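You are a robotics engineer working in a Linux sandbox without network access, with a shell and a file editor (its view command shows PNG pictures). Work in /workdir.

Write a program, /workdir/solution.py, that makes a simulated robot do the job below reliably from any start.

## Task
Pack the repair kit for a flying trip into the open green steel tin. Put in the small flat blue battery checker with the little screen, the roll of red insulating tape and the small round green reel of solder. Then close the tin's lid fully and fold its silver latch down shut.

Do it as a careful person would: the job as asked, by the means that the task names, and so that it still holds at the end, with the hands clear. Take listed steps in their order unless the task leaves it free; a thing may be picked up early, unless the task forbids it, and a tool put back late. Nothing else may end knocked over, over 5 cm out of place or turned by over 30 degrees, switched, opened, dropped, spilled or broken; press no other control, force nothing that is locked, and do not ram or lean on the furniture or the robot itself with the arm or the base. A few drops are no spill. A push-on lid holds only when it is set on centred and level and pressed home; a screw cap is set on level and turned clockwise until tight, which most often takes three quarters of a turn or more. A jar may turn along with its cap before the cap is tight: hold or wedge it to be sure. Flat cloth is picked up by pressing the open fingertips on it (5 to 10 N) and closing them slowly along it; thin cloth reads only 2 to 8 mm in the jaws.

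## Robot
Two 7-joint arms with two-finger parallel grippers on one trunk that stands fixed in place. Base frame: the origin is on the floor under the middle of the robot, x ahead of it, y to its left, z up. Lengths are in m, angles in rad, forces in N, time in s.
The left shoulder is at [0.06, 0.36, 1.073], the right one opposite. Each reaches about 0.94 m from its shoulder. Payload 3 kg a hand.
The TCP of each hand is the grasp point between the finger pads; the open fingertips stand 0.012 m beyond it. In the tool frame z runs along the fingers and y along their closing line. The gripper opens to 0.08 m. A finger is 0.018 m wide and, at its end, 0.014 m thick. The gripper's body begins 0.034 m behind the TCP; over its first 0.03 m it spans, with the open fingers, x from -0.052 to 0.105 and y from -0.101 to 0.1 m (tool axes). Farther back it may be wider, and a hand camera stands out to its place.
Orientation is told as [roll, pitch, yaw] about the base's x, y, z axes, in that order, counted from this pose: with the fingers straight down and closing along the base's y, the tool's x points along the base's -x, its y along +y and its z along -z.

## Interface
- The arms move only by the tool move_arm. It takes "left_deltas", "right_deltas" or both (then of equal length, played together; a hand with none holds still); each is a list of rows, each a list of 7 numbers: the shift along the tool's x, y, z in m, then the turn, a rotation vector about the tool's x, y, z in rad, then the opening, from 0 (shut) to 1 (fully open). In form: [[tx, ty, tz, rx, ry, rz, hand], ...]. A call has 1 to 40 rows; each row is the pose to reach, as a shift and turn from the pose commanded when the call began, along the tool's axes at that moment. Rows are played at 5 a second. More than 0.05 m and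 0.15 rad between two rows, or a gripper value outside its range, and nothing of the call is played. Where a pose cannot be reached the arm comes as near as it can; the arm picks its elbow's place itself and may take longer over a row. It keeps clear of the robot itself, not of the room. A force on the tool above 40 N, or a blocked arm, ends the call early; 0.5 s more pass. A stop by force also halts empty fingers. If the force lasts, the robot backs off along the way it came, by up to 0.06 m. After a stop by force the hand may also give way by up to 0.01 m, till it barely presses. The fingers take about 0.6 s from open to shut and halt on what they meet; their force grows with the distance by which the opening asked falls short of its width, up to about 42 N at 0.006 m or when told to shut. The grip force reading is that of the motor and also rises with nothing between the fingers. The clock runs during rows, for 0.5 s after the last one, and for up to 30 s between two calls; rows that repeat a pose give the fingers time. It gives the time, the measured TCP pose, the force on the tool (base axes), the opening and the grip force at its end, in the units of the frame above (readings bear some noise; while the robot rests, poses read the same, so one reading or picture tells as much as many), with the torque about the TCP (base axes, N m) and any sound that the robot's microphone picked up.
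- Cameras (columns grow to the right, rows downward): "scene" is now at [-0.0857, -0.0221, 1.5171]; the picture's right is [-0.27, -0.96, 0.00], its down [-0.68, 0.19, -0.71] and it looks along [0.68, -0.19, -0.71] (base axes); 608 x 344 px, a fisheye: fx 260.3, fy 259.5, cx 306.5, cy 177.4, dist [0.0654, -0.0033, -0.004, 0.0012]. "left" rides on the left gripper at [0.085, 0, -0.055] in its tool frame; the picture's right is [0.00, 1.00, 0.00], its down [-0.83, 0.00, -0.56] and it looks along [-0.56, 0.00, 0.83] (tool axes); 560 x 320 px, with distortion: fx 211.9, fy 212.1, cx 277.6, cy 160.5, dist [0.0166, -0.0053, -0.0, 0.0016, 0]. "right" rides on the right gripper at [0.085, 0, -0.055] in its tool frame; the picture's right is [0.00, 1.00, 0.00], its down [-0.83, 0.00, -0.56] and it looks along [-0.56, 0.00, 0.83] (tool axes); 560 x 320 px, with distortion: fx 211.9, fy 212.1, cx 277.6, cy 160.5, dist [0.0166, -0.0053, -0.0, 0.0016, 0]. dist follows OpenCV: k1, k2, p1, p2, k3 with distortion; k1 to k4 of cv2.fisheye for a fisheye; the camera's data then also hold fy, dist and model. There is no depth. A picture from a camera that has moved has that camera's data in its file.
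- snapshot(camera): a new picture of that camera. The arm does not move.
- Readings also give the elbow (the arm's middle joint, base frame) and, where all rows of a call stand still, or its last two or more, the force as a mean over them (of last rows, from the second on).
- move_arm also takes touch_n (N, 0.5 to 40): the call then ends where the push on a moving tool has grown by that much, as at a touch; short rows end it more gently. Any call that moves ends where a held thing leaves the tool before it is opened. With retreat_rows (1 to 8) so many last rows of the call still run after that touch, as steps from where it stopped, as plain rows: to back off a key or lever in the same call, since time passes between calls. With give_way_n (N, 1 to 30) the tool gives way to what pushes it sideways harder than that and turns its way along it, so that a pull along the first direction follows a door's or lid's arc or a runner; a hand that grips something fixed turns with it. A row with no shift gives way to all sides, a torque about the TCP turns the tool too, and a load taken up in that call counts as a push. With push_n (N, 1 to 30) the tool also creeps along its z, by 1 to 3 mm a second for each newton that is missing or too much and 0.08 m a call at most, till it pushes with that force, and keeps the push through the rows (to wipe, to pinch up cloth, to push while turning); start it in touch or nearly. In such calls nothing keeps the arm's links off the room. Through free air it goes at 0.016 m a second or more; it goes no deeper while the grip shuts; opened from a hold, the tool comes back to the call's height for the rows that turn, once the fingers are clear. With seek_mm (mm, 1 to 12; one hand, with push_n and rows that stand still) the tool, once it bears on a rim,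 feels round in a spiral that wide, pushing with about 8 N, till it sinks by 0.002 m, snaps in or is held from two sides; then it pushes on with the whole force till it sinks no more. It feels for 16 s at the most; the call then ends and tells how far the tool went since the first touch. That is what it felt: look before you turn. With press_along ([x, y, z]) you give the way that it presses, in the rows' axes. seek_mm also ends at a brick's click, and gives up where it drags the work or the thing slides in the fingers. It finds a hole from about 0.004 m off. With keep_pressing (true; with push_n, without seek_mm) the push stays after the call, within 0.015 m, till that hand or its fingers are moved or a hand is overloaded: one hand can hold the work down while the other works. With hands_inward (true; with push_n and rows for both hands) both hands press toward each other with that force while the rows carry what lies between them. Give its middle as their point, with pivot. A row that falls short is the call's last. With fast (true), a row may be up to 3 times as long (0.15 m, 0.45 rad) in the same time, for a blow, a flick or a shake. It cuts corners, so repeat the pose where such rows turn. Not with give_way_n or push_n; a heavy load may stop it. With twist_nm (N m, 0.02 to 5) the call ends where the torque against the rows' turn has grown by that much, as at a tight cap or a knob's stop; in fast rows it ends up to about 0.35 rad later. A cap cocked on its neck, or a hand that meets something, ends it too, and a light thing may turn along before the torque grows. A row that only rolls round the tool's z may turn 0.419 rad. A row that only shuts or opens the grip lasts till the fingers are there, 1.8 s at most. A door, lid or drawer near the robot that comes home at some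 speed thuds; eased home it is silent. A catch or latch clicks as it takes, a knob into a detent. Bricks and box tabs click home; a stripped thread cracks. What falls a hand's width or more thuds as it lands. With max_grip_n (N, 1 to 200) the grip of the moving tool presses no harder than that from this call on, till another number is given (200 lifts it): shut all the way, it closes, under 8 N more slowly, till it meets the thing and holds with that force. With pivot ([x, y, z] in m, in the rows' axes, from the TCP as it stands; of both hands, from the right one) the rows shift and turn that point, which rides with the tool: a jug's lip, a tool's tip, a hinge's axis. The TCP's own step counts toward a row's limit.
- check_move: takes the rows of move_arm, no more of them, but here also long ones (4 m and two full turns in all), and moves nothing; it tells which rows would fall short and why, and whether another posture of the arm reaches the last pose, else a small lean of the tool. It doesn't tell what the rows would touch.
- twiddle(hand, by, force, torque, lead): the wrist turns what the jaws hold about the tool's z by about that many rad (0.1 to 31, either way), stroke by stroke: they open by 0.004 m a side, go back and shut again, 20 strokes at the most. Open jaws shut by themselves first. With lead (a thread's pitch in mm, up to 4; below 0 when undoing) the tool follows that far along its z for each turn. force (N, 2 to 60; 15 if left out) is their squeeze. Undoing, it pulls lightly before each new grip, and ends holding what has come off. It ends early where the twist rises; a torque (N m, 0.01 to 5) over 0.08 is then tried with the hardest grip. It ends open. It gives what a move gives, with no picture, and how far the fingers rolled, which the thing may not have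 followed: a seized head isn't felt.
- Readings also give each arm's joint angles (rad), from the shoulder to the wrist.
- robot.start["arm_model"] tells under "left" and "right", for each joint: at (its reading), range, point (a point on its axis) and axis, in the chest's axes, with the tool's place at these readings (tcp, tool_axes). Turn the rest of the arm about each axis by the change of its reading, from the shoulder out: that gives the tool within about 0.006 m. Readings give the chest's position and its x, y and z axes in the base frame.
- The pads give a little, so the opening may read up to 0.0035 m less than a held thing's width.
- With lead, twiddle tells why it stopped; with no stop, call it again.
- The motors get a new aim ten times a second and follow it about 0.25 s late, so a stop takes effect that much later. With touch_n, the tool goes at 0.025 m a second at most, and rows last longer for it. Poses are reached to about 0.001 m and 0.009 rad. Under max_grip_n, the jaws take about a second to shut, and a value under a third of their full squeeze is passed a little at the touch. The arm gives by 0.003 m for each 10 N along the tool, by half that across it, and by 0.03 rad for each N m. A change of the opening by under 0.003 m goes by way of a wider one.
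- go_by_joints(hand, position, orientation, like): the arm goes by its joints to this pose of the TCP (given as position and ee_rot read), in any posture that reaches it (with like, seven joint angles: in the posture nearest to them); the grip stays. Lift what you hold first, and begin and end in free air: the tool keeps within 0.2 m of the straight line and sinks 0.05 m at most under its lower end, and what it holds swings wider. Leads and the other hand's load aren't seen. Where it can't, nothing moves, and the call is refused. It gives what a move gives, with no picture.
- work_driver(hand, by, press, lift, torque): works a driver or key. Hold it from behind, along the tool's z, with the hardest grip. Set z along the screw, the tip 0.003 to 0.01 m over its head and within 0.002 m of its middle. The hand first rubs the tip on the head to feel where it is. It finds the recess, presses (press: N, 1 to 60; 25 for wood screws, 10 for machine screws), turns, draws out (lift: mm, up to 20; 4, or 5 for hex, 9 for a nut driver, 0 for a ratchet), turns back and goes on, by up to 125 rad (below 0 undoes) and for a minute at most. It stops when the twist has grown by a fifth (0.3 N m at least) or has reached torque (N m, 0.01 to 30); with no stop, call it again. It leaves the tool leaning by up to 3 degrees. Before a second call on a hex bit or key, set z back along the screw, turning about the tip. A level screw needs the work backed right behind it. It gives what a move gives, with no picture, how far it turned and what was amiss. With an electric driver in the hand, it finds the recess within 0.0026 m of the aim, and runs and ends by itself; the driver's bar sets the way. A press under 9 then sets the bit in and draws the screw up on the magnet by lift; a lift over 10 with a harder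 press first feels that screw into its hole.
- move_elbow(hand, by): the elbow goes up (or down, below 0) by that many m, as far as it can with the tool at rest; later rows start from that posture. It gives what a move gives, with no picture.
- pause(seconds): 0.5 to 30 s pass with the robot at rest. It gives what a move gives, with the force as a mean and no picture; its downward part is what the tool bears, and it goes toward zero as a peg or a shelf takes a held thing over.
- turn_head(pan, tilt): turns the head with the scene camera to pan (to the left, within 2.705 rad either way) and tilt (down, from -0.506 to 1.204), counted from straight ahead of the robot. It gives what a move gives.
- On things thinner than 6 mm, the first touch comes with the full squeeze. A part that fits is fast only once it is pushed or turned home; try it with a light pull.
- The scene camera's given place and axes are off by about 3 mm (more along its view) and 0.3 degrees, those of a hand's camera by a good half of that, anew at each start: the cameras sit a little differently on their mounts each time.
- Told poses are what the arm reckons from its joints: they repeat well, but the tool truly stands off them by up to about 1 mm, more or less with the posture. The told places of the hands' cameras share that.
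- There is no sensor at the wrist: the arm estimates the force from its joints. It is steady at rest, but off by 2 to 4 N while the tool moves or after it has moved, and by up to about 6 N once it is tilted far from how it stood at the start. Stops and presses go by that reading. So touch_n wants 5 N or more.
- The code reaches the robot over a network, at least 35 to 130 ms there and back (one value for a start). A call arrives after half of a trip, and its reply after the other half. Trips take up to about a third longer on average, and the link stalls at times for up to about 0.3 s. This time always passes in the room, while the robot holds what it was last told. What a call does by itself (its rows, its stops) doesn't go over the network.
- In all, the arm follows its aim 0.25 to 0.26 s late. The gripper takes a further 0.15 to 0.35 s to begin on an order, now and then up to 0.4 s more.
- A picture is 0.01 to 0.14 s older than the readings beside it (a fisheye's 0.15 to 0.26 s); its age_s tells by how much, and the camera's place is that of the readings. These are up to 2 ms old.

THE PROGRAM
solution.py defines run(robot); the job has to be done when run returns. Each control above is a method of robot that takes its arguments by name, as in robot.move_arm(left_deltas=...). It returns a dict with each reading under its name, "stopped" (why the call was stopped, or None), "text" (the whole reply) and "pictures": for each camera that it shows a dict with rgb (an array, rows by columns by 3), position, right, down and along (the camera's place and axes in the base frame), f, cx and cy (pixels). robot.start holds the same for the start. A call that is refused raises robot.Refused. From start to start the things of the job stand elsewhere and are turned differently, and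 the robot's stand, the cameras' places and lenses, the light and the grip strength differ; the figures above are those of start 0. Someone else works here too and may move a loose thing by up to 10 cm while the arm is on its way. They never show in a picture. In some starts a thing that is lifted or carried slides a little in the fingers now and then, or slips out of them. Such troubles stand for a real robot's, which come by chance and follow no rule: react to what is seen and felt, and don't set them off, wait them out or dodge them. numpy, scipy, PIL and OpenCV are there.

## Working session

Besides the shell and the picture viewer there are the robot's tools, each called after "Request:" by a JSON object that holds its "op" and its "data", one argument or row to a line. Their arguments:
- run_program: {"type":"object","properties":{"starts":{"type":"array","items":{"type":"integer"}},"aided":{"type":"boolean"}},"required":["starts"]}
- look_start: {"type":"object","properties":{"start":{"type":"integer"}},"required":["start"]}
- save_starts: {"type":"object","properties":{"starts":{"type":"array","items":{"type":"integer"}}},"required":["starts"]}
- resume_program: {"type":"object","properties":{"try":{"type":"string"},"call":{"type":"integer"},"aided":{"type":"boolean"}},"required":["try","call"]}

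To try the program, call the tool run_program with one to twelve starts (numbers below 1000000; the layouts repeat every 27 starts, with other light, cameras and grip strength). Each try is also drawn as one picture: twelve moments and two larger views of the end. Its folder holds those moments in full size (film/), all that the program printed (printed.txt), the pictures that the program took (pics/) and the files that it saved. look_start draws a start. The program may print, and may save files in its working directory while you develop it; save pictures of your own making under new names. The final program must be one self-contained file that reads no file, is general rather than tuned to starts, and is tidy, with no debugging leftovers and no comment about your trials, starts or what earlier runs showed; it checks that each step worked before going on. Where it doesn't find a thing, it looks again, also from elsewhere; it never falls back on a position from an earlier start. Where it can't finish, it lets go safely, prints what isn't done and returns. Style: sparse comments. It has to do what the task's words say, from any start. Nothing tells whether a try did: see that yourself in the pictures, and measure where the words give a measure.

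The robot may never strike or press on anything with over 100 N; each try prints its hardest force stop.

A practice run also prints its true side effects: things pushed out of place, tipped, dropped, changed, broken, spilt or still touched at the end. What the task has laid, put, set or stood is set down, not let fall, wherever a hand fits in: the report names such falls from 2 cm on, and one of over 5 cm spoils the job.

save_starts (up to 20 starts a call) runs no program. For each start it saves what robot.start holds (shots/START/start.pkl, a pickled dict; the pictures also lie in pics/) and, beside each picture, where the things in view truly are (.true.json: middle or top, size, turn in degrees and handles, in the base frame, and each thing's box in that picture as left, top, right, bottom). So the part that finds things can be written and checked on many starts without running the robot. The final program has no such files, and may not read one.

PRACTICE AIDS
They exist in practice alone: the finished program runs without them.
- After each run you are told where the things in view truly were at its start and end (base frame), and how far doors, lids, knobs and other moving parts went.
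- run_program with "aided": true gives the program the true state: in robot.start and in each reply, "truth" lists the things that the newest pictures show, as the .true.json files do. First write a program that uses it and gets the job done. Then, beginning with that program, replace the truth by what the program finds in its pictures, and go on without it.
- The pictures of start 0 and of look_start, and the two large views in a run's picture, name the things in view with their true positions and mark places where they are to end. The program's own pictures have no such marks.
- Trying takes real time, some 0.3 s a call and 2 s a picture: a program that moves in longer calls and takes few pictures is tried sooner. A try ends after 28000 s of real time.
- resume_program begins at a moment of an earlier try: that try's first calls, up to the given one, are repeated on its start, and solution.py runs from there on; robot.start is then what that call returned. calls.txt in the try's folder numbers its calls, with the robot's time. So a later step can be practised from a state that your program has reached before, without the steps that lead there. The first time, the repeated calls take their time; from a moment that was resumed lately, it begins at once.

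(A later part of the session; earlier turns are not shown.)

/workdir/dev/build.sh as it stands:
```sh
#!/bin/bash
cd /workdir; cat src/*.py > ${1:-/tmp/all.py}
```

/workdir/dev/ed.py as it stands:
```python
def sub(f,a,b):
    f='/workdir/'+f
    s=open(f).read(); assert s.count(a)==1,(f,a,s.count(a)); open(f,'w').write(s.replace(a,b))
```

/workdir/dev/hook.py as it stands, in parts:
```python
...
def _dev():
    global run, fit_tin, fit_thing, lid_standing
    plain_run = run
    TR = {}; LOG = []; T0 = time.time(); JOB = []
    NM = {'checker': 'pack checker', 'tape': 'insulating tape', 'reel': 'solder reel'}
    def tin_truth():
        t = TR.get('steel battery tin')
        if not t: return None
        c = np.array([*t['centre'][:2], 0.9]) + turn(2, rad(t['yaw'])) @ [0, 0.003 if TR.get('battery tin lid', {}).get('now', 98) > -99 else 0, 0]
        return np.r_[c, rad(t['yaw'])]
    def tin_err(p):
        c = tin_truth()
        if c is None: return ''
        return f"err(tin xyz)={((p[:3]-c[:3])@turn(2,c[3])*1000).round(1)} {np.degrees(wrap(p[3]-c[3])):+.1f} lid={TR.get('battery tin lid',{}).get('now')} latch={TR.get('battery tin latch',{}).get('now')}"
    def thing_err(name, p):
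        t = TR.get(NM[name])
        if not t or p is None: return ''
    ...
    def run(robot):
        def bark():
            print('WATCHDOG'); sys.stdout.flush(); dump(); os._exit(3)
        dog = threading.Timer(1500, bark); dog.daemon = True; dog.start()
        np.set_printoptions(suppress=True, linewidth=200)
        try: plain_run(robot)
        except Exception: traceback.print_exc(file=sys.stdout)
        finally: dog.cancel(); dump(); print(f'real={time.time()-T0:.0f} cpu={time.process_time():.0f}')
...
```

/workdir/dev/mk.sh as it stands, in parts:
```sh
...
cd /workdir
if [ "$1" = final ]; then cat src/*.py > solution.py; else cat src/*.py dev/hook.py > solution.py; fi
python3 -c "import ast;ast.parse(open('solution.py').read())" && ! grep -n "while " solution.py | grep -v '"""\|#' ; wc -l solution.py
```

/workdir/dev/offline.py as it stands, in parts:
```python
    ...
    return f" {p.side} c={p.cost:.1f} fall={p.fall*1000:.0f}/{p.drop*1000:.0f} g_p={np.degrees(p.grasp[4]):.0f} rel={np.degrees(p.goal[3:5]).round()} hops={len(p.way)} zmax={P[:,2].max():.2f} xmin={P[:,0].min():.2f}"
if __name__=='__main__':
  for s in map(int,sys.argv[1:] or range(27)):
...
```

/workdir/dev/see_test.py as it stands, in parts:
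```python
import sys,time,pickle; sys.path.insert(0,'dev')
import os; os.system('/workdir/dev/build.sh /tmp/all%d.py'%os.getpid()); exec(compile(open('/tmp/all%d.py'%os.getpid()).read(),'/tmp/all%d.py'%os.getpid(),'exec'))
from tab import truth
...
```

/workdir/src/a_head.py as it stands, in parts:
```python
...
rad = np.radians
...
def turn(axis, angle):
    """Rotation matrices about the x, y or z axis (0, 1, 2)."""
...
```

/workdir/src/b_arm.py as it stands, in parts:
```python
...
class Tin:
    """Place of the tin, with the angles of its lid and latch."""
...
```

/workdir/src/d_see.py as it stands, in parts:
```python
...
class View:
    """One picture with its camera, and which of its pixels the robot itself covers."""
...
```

```bash
cd /workdir && python3 - <<'E'
import sys; sys.path.insert(0,'dev')
from ed import sub
sub('dev/hook.py','''    plain_run = run
''','''    plain_run = run
    import builtins
    FH = open('dev.log', 'w')
    def print(*a, **k): builtins.print(*a, file=FH, flush=True)
    def loud(*a): print(*a); builtins.print(*a)
    globals()['print'] = loud
''')
sub('dev/hook.py',"traceback.print_exc(file=sys.stdout)","loud(traceback.format_exc()[-600:])")
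sub('dev/hook.py',"print('WATCHDOG')","loud('WATCHDOG')")
E
for s in 0 2 3 4 7 8 12 16 17 22 24 26; do echo "== $s"; grep -E "^Trouble|^Stuck|^Gave|plan |in tin True" runs/014_start$s/printed.txt | cut -c1-150 | uniq -c | head -24; done
```

```text
== 0
      1     plan left c=4.3 fall=0.022 drop=0.011 grasp=[  0. -10. 324.] goal=[ 0.    -0.032  0.052] [ 0.  9. 96.] hops=3 spot=None
      1     in tin True pile=[ 0.    -0.011  0.023] true=[-0.001 -0.015  0.018] [np.float64(0.53)]
      1     plan right c=2.1 fall=0.017 drop=0.016 grasp=[ 0.  0. 90.] goal=[ 0.    -0.015  0.056] [ 0. -3. 97.] hops=1 spot=None
      1 Trouble: the tape is not to be seen where it was.
      1     plan right c=2.2 fall=0.017 drop=0.016 grasp=[ 0.  0. 90.] goal=[-0.    -0.015  0.056] [ 0. -3. 96.] hops=1 spot=None
      1     in tin True pile=[-0.    -0.014  0.042] true=[ 0.    -0.017  0.039] [np.float64(0.24)]
      1     plan right c=1.3 fall=0.003 drop=0.002 grasp=[0. 0. 0.] goal=[ 0.    -0.015  0.061] [ 0. -3. 97.] hops=1 spot=None
      1 Trouble: the reel was not gripped squarely.
      1     plan right c=1.3 fall=0.003 drop=0.002 grasp=[0. 0. 0.] goal=[ 0.    -0.015  0.061] [ 0. -3. 96.] hops=1 spot=None
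      1 Trouble: the reel was not gripped squarely.
     10 Trouble: the reel was not found.
== 2
      1     plan left c=4.9 fall=0.029 drop=0.028 grasp=[ 0.  0. 82.] goal=[-0.    -0.023  0.052] [  0.   3. 460.] hops=2 spot=None
      1     plan left c=5.9 fall=0.029 drop=0.028 grasp=[ 0.  0. 85.] goal=[-0.    -0.023  0.052] [  0.   3. 460.] hops=2 spot=None
      1     in tin True pile=[-0.    -0.012  0.023] true=[-0.    -0.012  0.015] [np.float64(0.31)]
      1     plan right c=1.9 fall=0.013 drop=0.013 grasp=[ 0.  0. 75.] goal=[ 0.    -0.025  0.052] [  0.   0. 460.] hops=2 spot=None
      1     in tin True pile=[ 0.    -0.025  0.042] true=[-0.    -0.022  0.037] [np.float64(0.43)]
      1     plan right c=1.0 fall=0.003 drop=0.003 grasp=[ 0.  0. 45.] goal=[ 0.    -0.025  0.061] [  0.   0. 460.] hops=2 spot=None
      1     in tin True pile=[ 0.    -0.025  0.064] true=[-0.001 -0.024  0.057] [np.float64(0.76)]
== 3
      1     plan left c=5.8 fall=0.026 drop=0.005 grasp=[  0.  38. 155.] goal=[ 0.    -0.007  0.06 ] [  0.   0. 451.] hops=4 spot=None
      1     in tin True pile=[ 0.    -0.019  0.023] true=[ 0.001 -0.014  0.017] [np.float64(0.69)]
      1     plan left c=1.6 fall=0.013 drop=0.011 grasp=[ 0.  0. 30.] goal=[-0.    -0.021  0.052] [  0.   6. 452.] hops=2 spot=None
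      1     in tin True pile=[-0.    -0.022  0.042] true=[ 0.    -0.021  0.039] [np.float64(0.44)]
      1     plan left c=1.0 fall=0.003 drop=0.002 grasp=[ 0.  0. 60.] goal=[ 0.    -0.023  0.061] [  0.   3. 452.] hops=2 spot=None
      1     plan left c=1.9 fall=0.007 drop=0.003 grasp=[  0. -20.  75.] goal=[-0.    -0.021  0.065] [  0.  -3. 452.] hops=2 spot=None
      1     in tin True pile=[-0.    -0.023  0.064] true=[-0.001 -0.029  0.06 ] [np.float64(0.76)]
== 4
      1     plan left c=3.3 fall=0.026 drop=0.020 grasp=[ -0.  10. -68.] goal=[-0.    -0.025  0.052] [  0.   0. 373.] hops=2 spot=None
      1 Trouble: the tin stands so that the hand does not fit in.
      1     plan left c=3.3 fall=0.026 drop=0.020 grasp=[ -0.  10. -69.] goal=[ 0.    -0.025  0.052] [  0.   0. 373.] hops=2 spot=None
      1 Trouble: the tin stands so that the hand does not fit in.
      1     plan left c=3.3 fall=0.026 drop=0.020 grasp=[ -0.  10. -70.] goal=[-0.    -0.025  0.052] [  0.   0. 373.] hops=2 spot=None
      1 Trouble: the tin stands so that the hand does not fit in.
      1     plan left c=3.3 fall=0.026 drop=0.020 grasp=[ -0.  10. -71.] goal=[ 0.    -0.025  0.052] [  0.   0. 373.] hops=2 spot=None
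      1 Trouble: the tin stands so that the hand does not fit in.
      1     plan left c=3.5 fall=0.029 drop=0.028 grasp=[  0.   0. 108.] goal=[-0.    -0.023  0.052] [  0.   3. 373.] hops=3 spot=None
      1     in tin True pile=[-0.    -0.012  0.023] true=[-0.001 -0.014  0.018] [np.float64(0.44)]
      1     plan right c=1.9 fall=0.017 drop=0.017 grasp=[0. 0. 0.] goal=[ 0.    -0.013  0.056] [  0.   0. 373.] hops=2 spot=None
      1     in tin True pile=[ 0.    -0.013  0.042] true=[-0.    -0.011  0.039] [np.float64(0.45)]
      1     plan right c=1.1 fall=0.003 drop=0.003 grasp=[  0.   0. 330.] goal=[ 0.    -0.013  0.061] [  0.   0. 373.] hops=2 spot=None
      1     in tin True pile=[ 0.    -0.013  0.064] true=[-0.    -0.012  0.06 ] [np.float64(0.77)]
== 7
      1     plan left c=2.9 fall=0.030 drop=0.030 grasp=[ -0.   0. -17.] goal=[-0.    -0.025  0.052] [  0.   0. 277.] hops=2 spot=None
      1 Trouble: the left arm was stopped (stopped (left hand): the held thing left the tool; the commanded pose is now the measured one).
      1     plan left c=2.7 fall=0.028 drop=0.022 grasp=[ -0. -10. -56.] goal=[ 0.    -0.025  0.052] [  0.   0. 278.] hops=2 spot=None
      1     in tin True pile=[ 0.    -0.015  0.023] true=[-0.001 -0.016  0.016] [np.float64(0.64)]
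      1     plan right c=3.0 fall=0.013 drop=0.011 grasp=[  0.   0. 255.] goal=[ 0.    -0.021  0.052] [  0.   6. 278.] hops=2 spot=None
      1 Trouble: the tape is not to be seen where it was.
      1     plan right c=3.1 fall=0.013 drop=0.011 grasp=[  0.   0. 255.] goal=[-0.    -0.021  0.052] [  0.   6. 278.] hops=3 spot=None
      1 Trouble: the right arm was stopped (stopped (right hand): the held thing left the tool; the commanded pose is now the measured one).
      1     plan right c=3.1 fall=0.013 drop=0.011 grasp=[  0.   0. 345.] goal=[-0.    -0.021  0.052] [  0.   6. 278.] hops=3 spot=None
      1     in tin True pile=[ 0.    -0.022  0.042] true=[-0.001 -0.023  0.038] [np.float64(0.45)]
      1     plan right c=2.3 fall=0.003 drop=0.002 grasp=[  0.   0. 300.] goal=[-0.    -0.023  0.061] [  0.   3. 278.] hops=4 spot=None
      1     in tin True pile=[-0.    -0.023  0.064] true=[ 0.    -0.022  0.058] [np.float64(0.77)]
== 8
      1     plan left c=5.3 fall=0.033 drop=0.022 grasp=[ -0. -10.  -3.] goal=[ 0.008 -0.017  0.06 ] [ -8.   3. 416.] hops=3 spot=None
      1 Trouble: the tin stands so that the hand does not fit in.
      1     plan left c=5.3 fall=0.033 drop=0.022 grasp=[ -0. -10.  -3.] goal=[ 0.008 -0.017  0.06 ] [ -8.   3. 416.] hops=3 spot=None
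      1 Trouble: the tin stands so that the hand does not fit in.
      1     plan left c=5.3 fall=0.033 drop=0.022 grasp=[ -0. -10.  -2.] goal=[ 0.008 -0.017  0.06 ] [ -8.   3. 416.] hops=3 spot=None
      1 Trouble: the tin stands so that the hand does not fit in.
      1     plan left c=5.4 fall=0.031 drop=0.018 grasp=[ -0. -20.  -2.] goal=[ 0.008 -0.015  0.06 ] [ -8.  -3. 416.] hops=3 spot=None
      1 Trouble: the tin stands so that the hand does not fit in.
      1     plan left c=5.3 fall=0.031 drop=0.018 grasp=[ -0. -20.  -1.] goal=[ 0.008 -0.015  0.06 ] [ -8.  -3. 416.] hops=2 spot=None
      1 Trouble: the tin stands so that the hand does not fit in.
      1     plan left c=5.4 fall=0.031 drop=0.018 grasp=[ -0. -20.  -2.] goal=[ 0.008 -0.015  0.06 ] [ -8.  -3. 416.] hops=3 spot=None
      1 Trouble: the tin stands so that the hand does not fit in.
      1     plan right c=2.9 fall=0.032 drop=0.032 grasp=[ 0.  0. 75.] goal=[ 0.    -0.025  0.052] [  0.   0. 416.] hops=2 spot=None
      1     in tin True pile=[-0.    -0.025  0.023] true=[ 0.001 -0.019  0.011] [np.float64(0.39)]
      1     plan right c=1.4 fall=0.013 drop=0.013 grasp=[ 0.  0. 90.] goal=[-0.    -0.025  0.052] [  0.   0. 416.] hops=2 spot=None
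      1     in tin True pile=[-0.    -0.025  0.045] true=[-0.006 -0.036  0.032] [np.float64(0.66)]
      1     plan left c=2.8 fall=0.003 drop=0.000 grasp=[-0.  0. -3.] goal=[ 0.007 -0.025  0.066] [ -8.   0. 416.] hops=2 spot=None
      1     in tin True pile=[ 0.008 -0.013  0.064] true=[ 0.046 -0.006  0.033] [np.float64(0.32)]
== 12
      1     plan left c=2.8 fall=0.029 drop=0.028 grasp=[ 0.  0. 12.] goal=[ 0.    -0.023  0.052] [  0.   3. 315.] hops=2 spot=None
      1 Trouble: the checker is not to be seen where it was.
      1     plan left c=4.3 fall=0.026 drop=0.021 grasp=[  0.   0. 186.] goal=[ 0.    -0.019  0.052] [  0.   9. 315.] hops=2 spot=None
      1     in tin True pile=[-0.     0.004  0.023] true=[0.    0.005 0.014] [np.float64(0.66)]
      1     plan right c=3.3 fall=0.017 drop=0.017 grasp=[  0.   0. 345.] goal=[-0.    -0.013  0.056] [  0.   0. 315.] hops=2 spot=None
      1     in tin True pile=[-0.    -0.013  0.042] true=[-0.    -0.009  0.032] [np.float64(0.42)]
      1     plan right c=1.8 fall=0.003 drop=0.003 grasp=[  0.   0. 345.] goal=[ 0.    -0.013  0.061] [  0.   0. 315.] hops=3 spot=None
      1     in tin True pile=[ 0.    -0.013  0.064] true=[-0.001 -0.009  0.053] [np.float64(0.7)]
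== 16
      1     plan left c=4.4 fall=0.030 drop=0.030 grasp=[  0.   0. 297.] goal=[ 0.    -0.025  0.052] [  0.   0. 287.] hops=1 spot=None
      1 Trouble: the tin stands so that the hand does not fit in.
      1     plan left c=4.4 fall=0.030 drop=0.030 grasp=[  0.   0. 297.] goal=[-0.    -0.025  0.052] [  0.   0. 287.] hops=1 spot=None
      1 Trouble: the tin stands so that the hand does not fit in.
      1     plan left c=4.5 fall=0.030 drop=0.030 grasp=[  0.   0. 295.] goal=[-0.    -0.025  0.052] [  0.   0. 287.] hops=1 spot=None
      1 Trouble: the tin stands so that the hand does not fit in.
      1     plan left c=4.4 fall=0.030 drop=0.030 grasp=[  0.   0. 295.] goal=[-0.    -0.025  0.052] [  0.   0. 286.] hops=1 spot=None
      1 Trouble: the tin stands so that the hand does not fit in.
      1     plan left c=4.4 fall=0.030 drop=0.030 grasp=[  0.   0. 295.] goal=[-0.    -0.025  0.052] [  0.   0. 287.] hops=1 spot=None
      1 Trouble: the tin stands so that the hand does not fit in.
      1     plan left c=4.4 fall=0.030 drop=0.030 grasp=[  0.   0. 294.] goal=[-0.    -0.025  0.052] [  0.   0. 286.] hops=1 spot=None
      1 Trouble: the tin stands so that the hand does not fit in.
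      1     plan right c=3.9 fall=0.032 drop=0.032 grasp=[  0.   0. 345.] goal=[ 0.    -0.025  0.052] [  0.   0. 287.] hops=3 spot=None
      1     in tin True pile=[-0.    -0.025  0.023] true=[-0.    -0.022  0.011] [np.float64(0.39)]
      1     plan right c=3.7 fall=0.014 drop=0.006 grasp=[  0.  38. 270.] goal=[-0.    -0.025  0.052] [  0.   0. 287.] hops=4 spot=None
      1     in tin True pile=[ 0.    -0.021  0.045] true=[ 0.002 -0.013  0.032] [np.float64(0.72)]
      1     plan left c=3.0 fall=0.003 drop=0.003 grasp=[  0.   0. 293.] goal=[ 0.    -0.025  0.066] [  0.   0. 287.] hops=1 spot=None
      1 Trouble: the tin stands so that the hand does not fit in.
      1     plan left c=3.5 fall=0.004 drop=0.003 grasp=[  0.   0. 113.] goal=[-0.    -0.021  0.066] [  0.  -3. 286.] hops=2 spot=None
      1 Trouble: the checker is not to be seen where it was.
      1     plan left c=3.5 fall=0.004 drop=0.003 grasp=[  0.   0. 113.] goal=[-0.    -0.021  0.066] [  0.  -3. 286.] hops=2 spot=None
      1 Trouble: the checker is not to be seen where it was.
      1     plan left c=3.5 fall=0.004 drop=0.003 grasp=[  0.   0. 113.] goal=[-0.    -0.021  0.066] [  0.  -3. 286.] hops=2 spot=None
      1 Trouble: the checker is not to be seen where it was.
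== 17
      1     plan left c=8.0 fall=0.002 drop=0.002 grasp=[  0. -10. 184.] goal=[ 0.204 -0.155  0.02 ] [ -0. -10. -46.] hops=1 spot=[0.79068687 0.3167812  0.896
      1 Trouble: the checker is not to be seen where it was.
      1     plan left c=7.9 fall=0.002 drop=0.002 grasp=[  0. -10. 184.] goal=[ 0.204 -0.155  0.02 ] [ -0. -10. -46.] hops=1 spot=[0.79095001 0.31689063 0.896
      1 Trouble: the checker is not to be seen where it was.
      1     plan left c=7.9 fall=0.002 drop=0.002 grasp=[  0. -10. 184.] goal=[ 0.203 -0.156  0.02 ] [ -0. -10. -46.] hops=1 spot=[0.7906728  0.3171808  0.896
      1 Trouble: the checker is not to be seen where it was.
      1     plan left c=9.3 fall=0.002 drop=0.002 grasp=[  0. -10. 184.] goal=[ 0.203 -0.156  0.02 ] [ -0. -10. -46.] hops=1 spot=[0.79111587 0.31669611 0.896
      1 Trouble: the checker is not to be seen where it was.
      1     plan left c=8.0 fall=0.002 drop=0.002 grasp=[  0. -10. 184.] goal=[ 0.203 -0.156  0.02 ] [ -0. -10. -46.] hops=1 spot=[0.79082426 0.31691339 0.896
      1 Trouble: the checker is not to be seen where it was.
      1     plan left c=9.1 fall=0.002 drop=0.002 grasp=[  0. -10. 184.] goal=[ 0.204 -0.155  0.02 ] [ -0. -10. -46.] hops=1 spot=[0.79093271 0.31688436 0.896
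      1 Trouble: the checker is not to be seen where it was.
      1     plan left c=9.1 fall=0.002 drop=0.002 grasp=[  0. -10. 184.] goal=[ 0.204 -0.155  0.02 ] [ -0. -10. -46.] hops=1 spot=[0.79093271 0.31688436 0.896
      1 Trouble: the checker is not to be seen where it was.
      1     plan left c=8.4 fall=0.002 drop=0.002 grasp=[  0. -10. 184.] goal=[ 0.204 -0.155  0.02 ] [ -0. -10. -46.] hops=1 spot=[0.79078808 0.31668161 0.896
      1 Trouble: the checker is not to be seen where it was.
      1     plan left c=11.4 fall=0.002 drop=0.002 grasp=[  0. -10. 184.] goal=[ 0.204 -0.155  0.02 ] [ -0. -10. -46.] hops=1 spot=[0.79085002 0.31670233 0.89
      1 Trouble: the checker is not to be seen where it was.
      1     plan left c=8.0 fall=0.002 drop=0.002 grasp=[  0. -10. 184.] goal=[ 0.204 -0.155  0.02 ] [ -0. -10. -47.] hops=1 spot=[0.79103279 0.3168433  0.896
      1 Trouble: the checker is not to be seen where it was.
      1     plan left c=8.6 fall=0.002 drop=0.002 grasp=[  0. -10. 184.] goal=[ 0.204 -0.155  0.02 ] [ -0. -10. -46.] hops=1 spot=[0.79100083 0.31667762 0.896
      1 Trouble: the checker is not to be seen where it was.
      1     plan left c=9.2 fall=0.002 drop=0.002 grasp=[  0. -10. 184.] goal=[ 0.204 -0.155  0.02 ] [ -0. -10. -47.] hops=1 spot=[0.79093599 0.31668206 0.896
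      1 Trouble: the checker is not to be seen where it was.
== 22
      1     plan right c=6.0 fall=0.032 drop=0.011 grasp=[ -0.  38. -74.] goal=[ 0.    -0.025  0.052] [  0.   0. 102.] hops=3 spot=None
      1     in tin True pile=[-0.    -0.015  0.023] true=[ 0.001 -0.006  0.017] [np.float64(0.6)]
      1     plan right c=1.9 fall=0.017 drop=0.016 grasp=[ 0.  0. 60.] goal=[-0.    -0.015  0.056] [  0.  -3. 102.] hops=2 spot=None
      1     in tin True pile=[-0.    -0.014  0.042] true=[ 0.001 -0.014  0.039] [np.float64(0.42)]
      1     plan right c=1.3 fall=0.003 drop=0.002 grasp=[ 0.  0. 75.] goal=[ 0.    -0.015  0.061] [  0.  -3. 102.] hops=2 spot=None
      1     in tin True pile=[ 0.    -0.015  0.064] true=[ 0.001 -0.013  0.059] [np.float64(0.61)]
== 24
      1     plan left c=3.6 fall=0.022 drop=0.010 grasp=[  0. -20. 188.] goal=[-0.    -0.025  0.052] [  0.   0. 244.] hops=2 spot=None
      1 Trouble: the checker is not to be seen where it was.
      1     plan left c=3.7 fall=0.030 drop=0.029 grasp=[  0.   0. 185.] goal=[-0.004 -0.025  0.052] [  4.   0. 244.] hops=2 spot=None
      1     in tin True pile=[-0.005 -0.013  0.023] true=[-0.006 -0.013  0.015] [np.float64(0.48)]
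      1     plan left c=4.2 fall=0.025 drop=0.021 grasp=[  0. -20. 285.] goal=[-0.    -0.013  0.064] [  0.  -9. 245.] hops=3 spot=None
      1 Trouble: the tape is not to be seen where it was.
      1     plan left c=4.3 fall=0.025 drop=0.021 grasp=[  0. -20. 285.] goal=[ 0.    -0.013  0.064] [  0.  -9. 245.] hops=4 spot=None
      1 Trouble: the tape is not to be seen where it was.
      1     plan left c=4.2 fall=0.017 drop=0.012 grasp=[  0. -20. 330.] goal=[ 0.    -0.016  0.056] [  0.  -6. 244.] hops=3 spot=None
      1     in tin True pile=[ 0.    -0.018  0.042] true=[ 0.    -0.018  0.036] [np.float64(0.35)]
      1     plan right c=3.2 fall=0.002 drop=0.002 grasp=[  0. -20. 105.] goal=[ 0.158 -0.147  0.018] [  0. -20.  75.] hops=2 spot=[0.62744894 0.22863812 0.90
      1     plan left c=1.6 fall=0.003 drop=0.002 grasp=[  0.   0. 270.] goal=[ 0.    -0.021  0.061] [  0.  -3. 245.] hops=2 spot=None
      1     plan left c=1.6 fall=0.003 drop=0.002 grasp=[  0.   0. 285.] goal=[ 0.    -0.021  0.061] [  0.  -3. 245.] hops=2 spot=None
      1     in tin True pile=[ 0.    -0.021  0.064] true=[-0.001 -0.021  0.056] [np.float64(0.56)]
== 26
      1     plan left c=3.5 fall=0.026 drop=0.020 grasp=[  0.  10. 373.] goal=[-0.    -0.025  0.052] [  0.   0. 295.] hops=2 spot=None
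      1 Trouble: the left hand was stopped (stopped in row 6 (left hand): the held thing left the tool; the commanded pose is now the measured one).
      5 Trouble: the checker was not found.
      1     plan left c=4.4 fall=0.032 drop=0.032 grasp=[  0.   0. 270.] goal=[ 0.    -0.025  0.052] [  0.   0. 295.] hops=2 spot=None
      1     in tin True pile=[ 0.    -0.025  0.023] true=[ 0.    -0.025  0.012] [np.float64(0.31)]
      1     plan left c=3.5 fall=0.013 drop=0.009 grasp=[ 0. 20. 45.] goal=[ 0.    -0.025  0.052] [  0.   0. 295.] hops=2 spot=None
      1 Trouble: the left arm was stopped (stopped (left hand): the held thing left the tool; the commanded pose is now the measured one).
      1     plan left c=3.1 fall=0.013 drop=0.011 grasp=[  0. -10. 180.] goal=[-0.    -0.025  0.052] [  0.   0. 295.] hops=3 spot=None
      1 Trouble: the reel is not to be seen where it was.
      1     plan left c=3.1 fall=0.013 drop=0.011 grasp=[  0. -10. 180.] goal=[ 0.    -0.025  0.052] [  0.   0. 295.] hops=3 spot=None
      1 Trouble: the reel is not to be seen where it was.
      1     plan left c=3.1 fall=0.013 drop=0.011 grasp=[  0. -10. 180.] goal=[ 0.    -0.025  0.052] [  0.   0. 295.] hops=3 spot=None
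      1 Trouble: the reel is not to be seen where it was.
      1     plan left c=3.1 fall=0.013 drop=0.011 grasp=[  0. -10. 180.] goal=[ 0.    -0.025  0.052] [  0.   0. 295.] hops=3 spot=None
      1 Trouble: the reel is not to be seen where it was.
      1     plan left c=3.1 fall=0.013 drop=0.011 grasp=[  0. -10. 180.] goal=[-0.    -0.025  0.052] [  0.   0. 295.] hops=3 spot=None
      1 Trouble: the reel is not to be seen where it was.
      6 Trouble: the checker was not found.
      1     plan left c=3.1 fall=0.013 drop=0.011 grasp=[  0. -10. 180.] goal=[ 0.    -0.025  0.052] [  0.   0. 295.] hops=3 spot=None
      1 Trouble: the reel is not to be seen where it was.
      1     plan left c=3.1 fall=0.013 drop=0.011 grasp=[  0. -10. 180.] goal=[-0.    -0.025  0.052] [  0.   0. 295.] hops=3 spot=None
      1 Trouble: the reel is not to be seen where it was.
      1     plan left c=3.1 fall=0.013 drop=0.011 grasp=[  0. -10. 180.] goal=[-0.    -0.025  0.052] [  0.   0. 295.] hops=3 spot=None
      1 Trouble: the reel is not to be seen where it was.
```

```bash
cd /workdir && cat > dev/lg.py <<'E'
import sys,pickle,time,os,glob; sys.path.insert(0,'/workdir/dev')
os.system('/workdir/dev/build.sh /tmp/all%d.py'%os.getpid()); exec(compile(open('/tmp/all%d.py'%os.getpid()).read(),'/tmp/all%d.py'%os.getpid(),'exec'))
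np.set_printoptions(suppress=True,linewidth=200,precision=3)
NM={'checker':'pack checker','tape':'insulating tape','reel':'solder reel'}
def load(run): return pickle.load(open(f'/workdir/runs/{run}/log.pkl','rb'))
def rgb(e): return cv2.imdecode(e['pic']['rgb'],1)
def mkview(e):
    return View(dict(e['pic'],rgb=rgb(e)),e['spheres'],e['tint'])
def true_tin(e):
    t=e['truth']['steel battery tin']; l=e['truth'].get('battery tin lid',{}).get('now',98)
    return Tin(*(np.array([*t['centre'][:2],0.9])+turn(2,rad(t['yaw']))@[0,0.003,0]),rad(t['yaw']),rad(l))
def true_place(e,n):
    t=e['truth'][NM[n]]; return np.array([*t['centre'][:2],0.9,rad(t['yaw'])])
def sheet(ims,cols,out='/tmp/s.png',labels=None):
    h=max(i.shape[0] for i in ims); w=max(i.shape[1] for i in ims); rows=-(-len(ims)//cols)
    S=np.zeros((rows*h,cols*w,3),np.uint8)
    for k,i in enumerate(ims):
        i=np.clip(i,0,255).astype(np.uint8).copy()
        if labels: cv2.putText(i,str(labels[k]),(3,14),0,0.45,(255,255,0),1)
        S[k//cols*h:k//cols*h+i.shape[0],k%cols*w:k%cols*w+i.shape[1]]=i
    cv2.imwrite(out,S[...,::-1])
if __name__=='__main__':
    ims=[];lab=[]
    for a in sys.argv[2:]:
        r,ks=a.split(':'); L=load(r)
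        for k in ks.split(','): ims.append(255*(rgb(L[int(k)])/255)**0.7); lab.append(f'{r}#{k}')
    sheet(ims,int(sys.argv[1]),labels=lab)
E
for s in 0 12 17 24 7 26; do echo "== $s"; grep -B4 -E "^Trouble: the .* (is not to be seen|was not gripped)" runs/014_start$s/printed.txt | grep -E "view#|fit_|Trouble|move" | cut -c1-140 | head -12; done
```

```text
== 0
    fit_tape n=1 m=1.00 [ 0.639 -0.23   0.899  0.   ] err=[ 0.7 -0.6] +0 true=[0.638, -0.229, 0.909]
    fit_tape n=1 m=1.00 [ 0.639 -0.23   0.899  0.   ] err=[ 0.7 -0.5] +0 true=[0.638, -0.229, 0.909]
      70.6 move right rows=12 {'touch_n': 8} p=[0.6386, -0.2292, 0.9646] r=[0.0, -0.0, 90.0] F=[-1.1, 0.0, 1.4] w=0.08  
    view#12 right tint=[ 0.14 -0.15]
Trouble: the tape is not to be seen where it was.
    fit_reel n=1 m=1.00 [ 0.786 -0.369  0.899  0.   ] err=[-0.4 -1.1] +0 true=[0.786, -0.368, 0.911]
      124.7 move right rows=13 {'touch_n': 8} p=[0.7857, -0.3688, 0.9144] r=[0.0, -0.0, 0.0] F=[-0.2, -0.1, 1.5] w=0.0696  
      127.1 move right rows=5  p=[0.7856, -0.3687, 0.9143] r=[0.0, -0.0, 0.0] F=[-0.1, -0.4, 1.5] w=0.0348  
      129.1 move right rows=3  p=[0.7856, -0.3686, 0.9144] r=[0.0, -0.0, 0.0] F=[-0.2, -0.6, 1.5] w=0.0699  
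Trouble: the reel was not gripped squarely.
    fit_reel n=1 m=1.00 [ 0.786 -0.367  0.899  0.   ] err=[-0.5 -1.2] +0 true=[0.786, -0.366, 0.911]
      150.0 move right rows=13 {'touch_n': 8} p=[0.7858, -0.3672, 0.9149] r=[0.0, 0.0, 0.0] F=[1.9, -0.6, 0.9] w=0.0699  
== 12
    fit_checker n=1 m=1.00 [0.616 0.318 0.903 1.781] err=[ 0.3 -1.6] +0 true=[0.616, 0.32, 0.913]
    fit_checker n=1 m=1.00 [0.616 0.318 0.903 1.781] err=[ 0.3 -1.6] +0 true=[0.616, 0.32, 0.913]
      25.1 move left rows=12 {'touch_n': 8} p=[0.6047, 0.3155, 0.9707] r=[0.0, 0.0, 12.0] F=[-1.3, -0.7, -0.2] w=0.0801  
    view#7 left tint=[ 0.18 -0.15]
Trouble: the checker is not to be seen where it was.
== 17
    view#6 left tint=[ 0.17 -0.15]
Trouble: the checker is not to be seen where it was.
    view#10 left tint=[ 0.17 -0.15]
    fit_checker n=1 m=0.30 [0.622 0.363 0.896 1.641] err=[-2.2 -4. ] +0 true=[0.624, 0.367, 0.913]
Trouble: the checker is not to be seen where it was.
    view#14 left tint=[ 0.17 -0.15]
    fit_checker n=1 m=0.30 [0.622 0.363 0.896 1.641] err=[-2.3 -4. ] +0 true=[0.624, 0.367, 0.913]
Trouble: the checker is not to be seen where it was.
    view#18 left tint=[ 0.17 -0.15]
    fit_checker n=1 m=0.36 [0.622 0.363 0.896 1.641] err=[-2.1 -3.8] +0 true=[0.624, 0.367, 0.913]
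Trouble: the checker is not to be seen where it was.
    view#22 left tint=[ 0.17 -0.15]
== 24
    fit_checker n=1 m=0.95 [0.663 0.217 0.902 1.725] err=[0.1 1. ] -0 true=[0.663, 0.216, 0.913]
    fit_checker n=1 m=0.95 [0.663 0.217 0.902 1.725] err=[0.1 1. ] -0 true=[0.663, 0.216, 0.913]
      25.2 move left rows=11 {'touch_n': 8} p=[0.7044, 0.2238, 0.9673] r=[-0.0, -20.0, -171.0] F=[1.0, -0.3, 0.0] w=0.0801  
    view#7 left tint=[ 0.06 -0.09]
Trouble: the checker is not to be seen where it was.
    fit_tape n=1 m=0.62 [ 0.641 -0.249  0.902  0.   ] err=[-0.3  3.5] +0 true=[0.641, -0.253, 0.909]
    fit_tape n=1 m=0.62 [ 0.641 -0.249  0.902  0.   ] err=[-0.3  3.5] +0 true=[0.641, -0.253, 0.909]
      86.9 move left rows=11 {'touch_n': 8} p=[0.6363, -0.2332, 0.9651] r=[0.0, -20.0, -75.0] F=[-1.4, 1.1, 1.4] w=0.0795  
    view#17 left tint=[ 0.05 -0.09]
Trouble: the tape is not to be seen where it was.
    fit_tape n=1 m=0.62 [ 0.641 -0.25   0.902  0.   ] err=[-0.2  3.4] +0 true=[0.641, -0.253, 0.909]
    fit_tape n=1 m=0.62 [ 0.641 -0.25   0.902  0.   ] err=[-0.2  3.4] +0 true=[0.641, -0.253, 0.909]
== 7
    fit_tape n=1 m=1.00 [ 0.707 -0.375  0.901  0.   ] err=[ 1.6 -0.2] +0 true=[0.705, -0.375, 0.909]
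    fit_tape n=1 m=1.00 [ 0.707 -0.375  0.901  0.   ] err=[ 1.6 -0.2] +0 true=[0.705, -0.375, 0.909]
      98.1 move right rows=12 {'touch_n': 8} p=[0.7063, -0.3752, 0.9671] r=[0.0, 0.0, -105.0] F=[-1.2, -1.5, -0.6] w=0.0801  
    view#17 right tint=[ 0.09 -0.12]
Trouble: the tape is not to be seen where it was.
== 26
    view#58 left tint=[ 0.13 -0.11]
Trouble: the reel is not to be seen where it was.
    view#62 left tint=[ 0.12 -0.11]
Trouble: the reel is not to be seen where it was.
    view#66 left tint=[ 0.13 -0.11]
Trouble: the reel is not to be seen where it was.
    view#70 left tint=[ 0.13 -0.11]
Trouble: the reel is not to be seen where it was.
    view#74 left tint=[ 0.13 -0.11]
Trouble: the reel is not to be seen where it was.
    view#123 left tint=[ 0.12 -0.11]
Trouble: the reel is not to be seen where it was.
```

```bash
cd /workdir && grep -n "view#" runs/014_start0/printed.txt | sed -n '20,30p' | cut -c1-40 | tr '\n' ' '; python3 dev/lg.py 3 014_start0:12,22,23,28 014_start12:7 014_start17:6 014_start24:7,16,17 014_start16:97 014_start26:58,143
```

```text
100:    view#19 scene tint=[ 0.09 -0.14] 108:    view#20 right tint=[ 0.11 -0.14] 119:    view#21 right tint=[ 0.14 -0.14] 123:    view#22 right tint=[ 0.14 -0.14] 138:    view#23 scene tint=[ 0.1  -0.14] 139:    view#24 left tint=[ 0.16 -0.16] 140:    view#25 right tint=[ 0.14 -0.15] 151:    view#26 right tint=[ 0.14 -0.14] 155:    view#27 right tint=[ 0.14 -0.14] 170:    view#28 scene tint=[ 0.11 -0.14] 171:    view#29 left tint=[ 0.17 -0.16] 
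```

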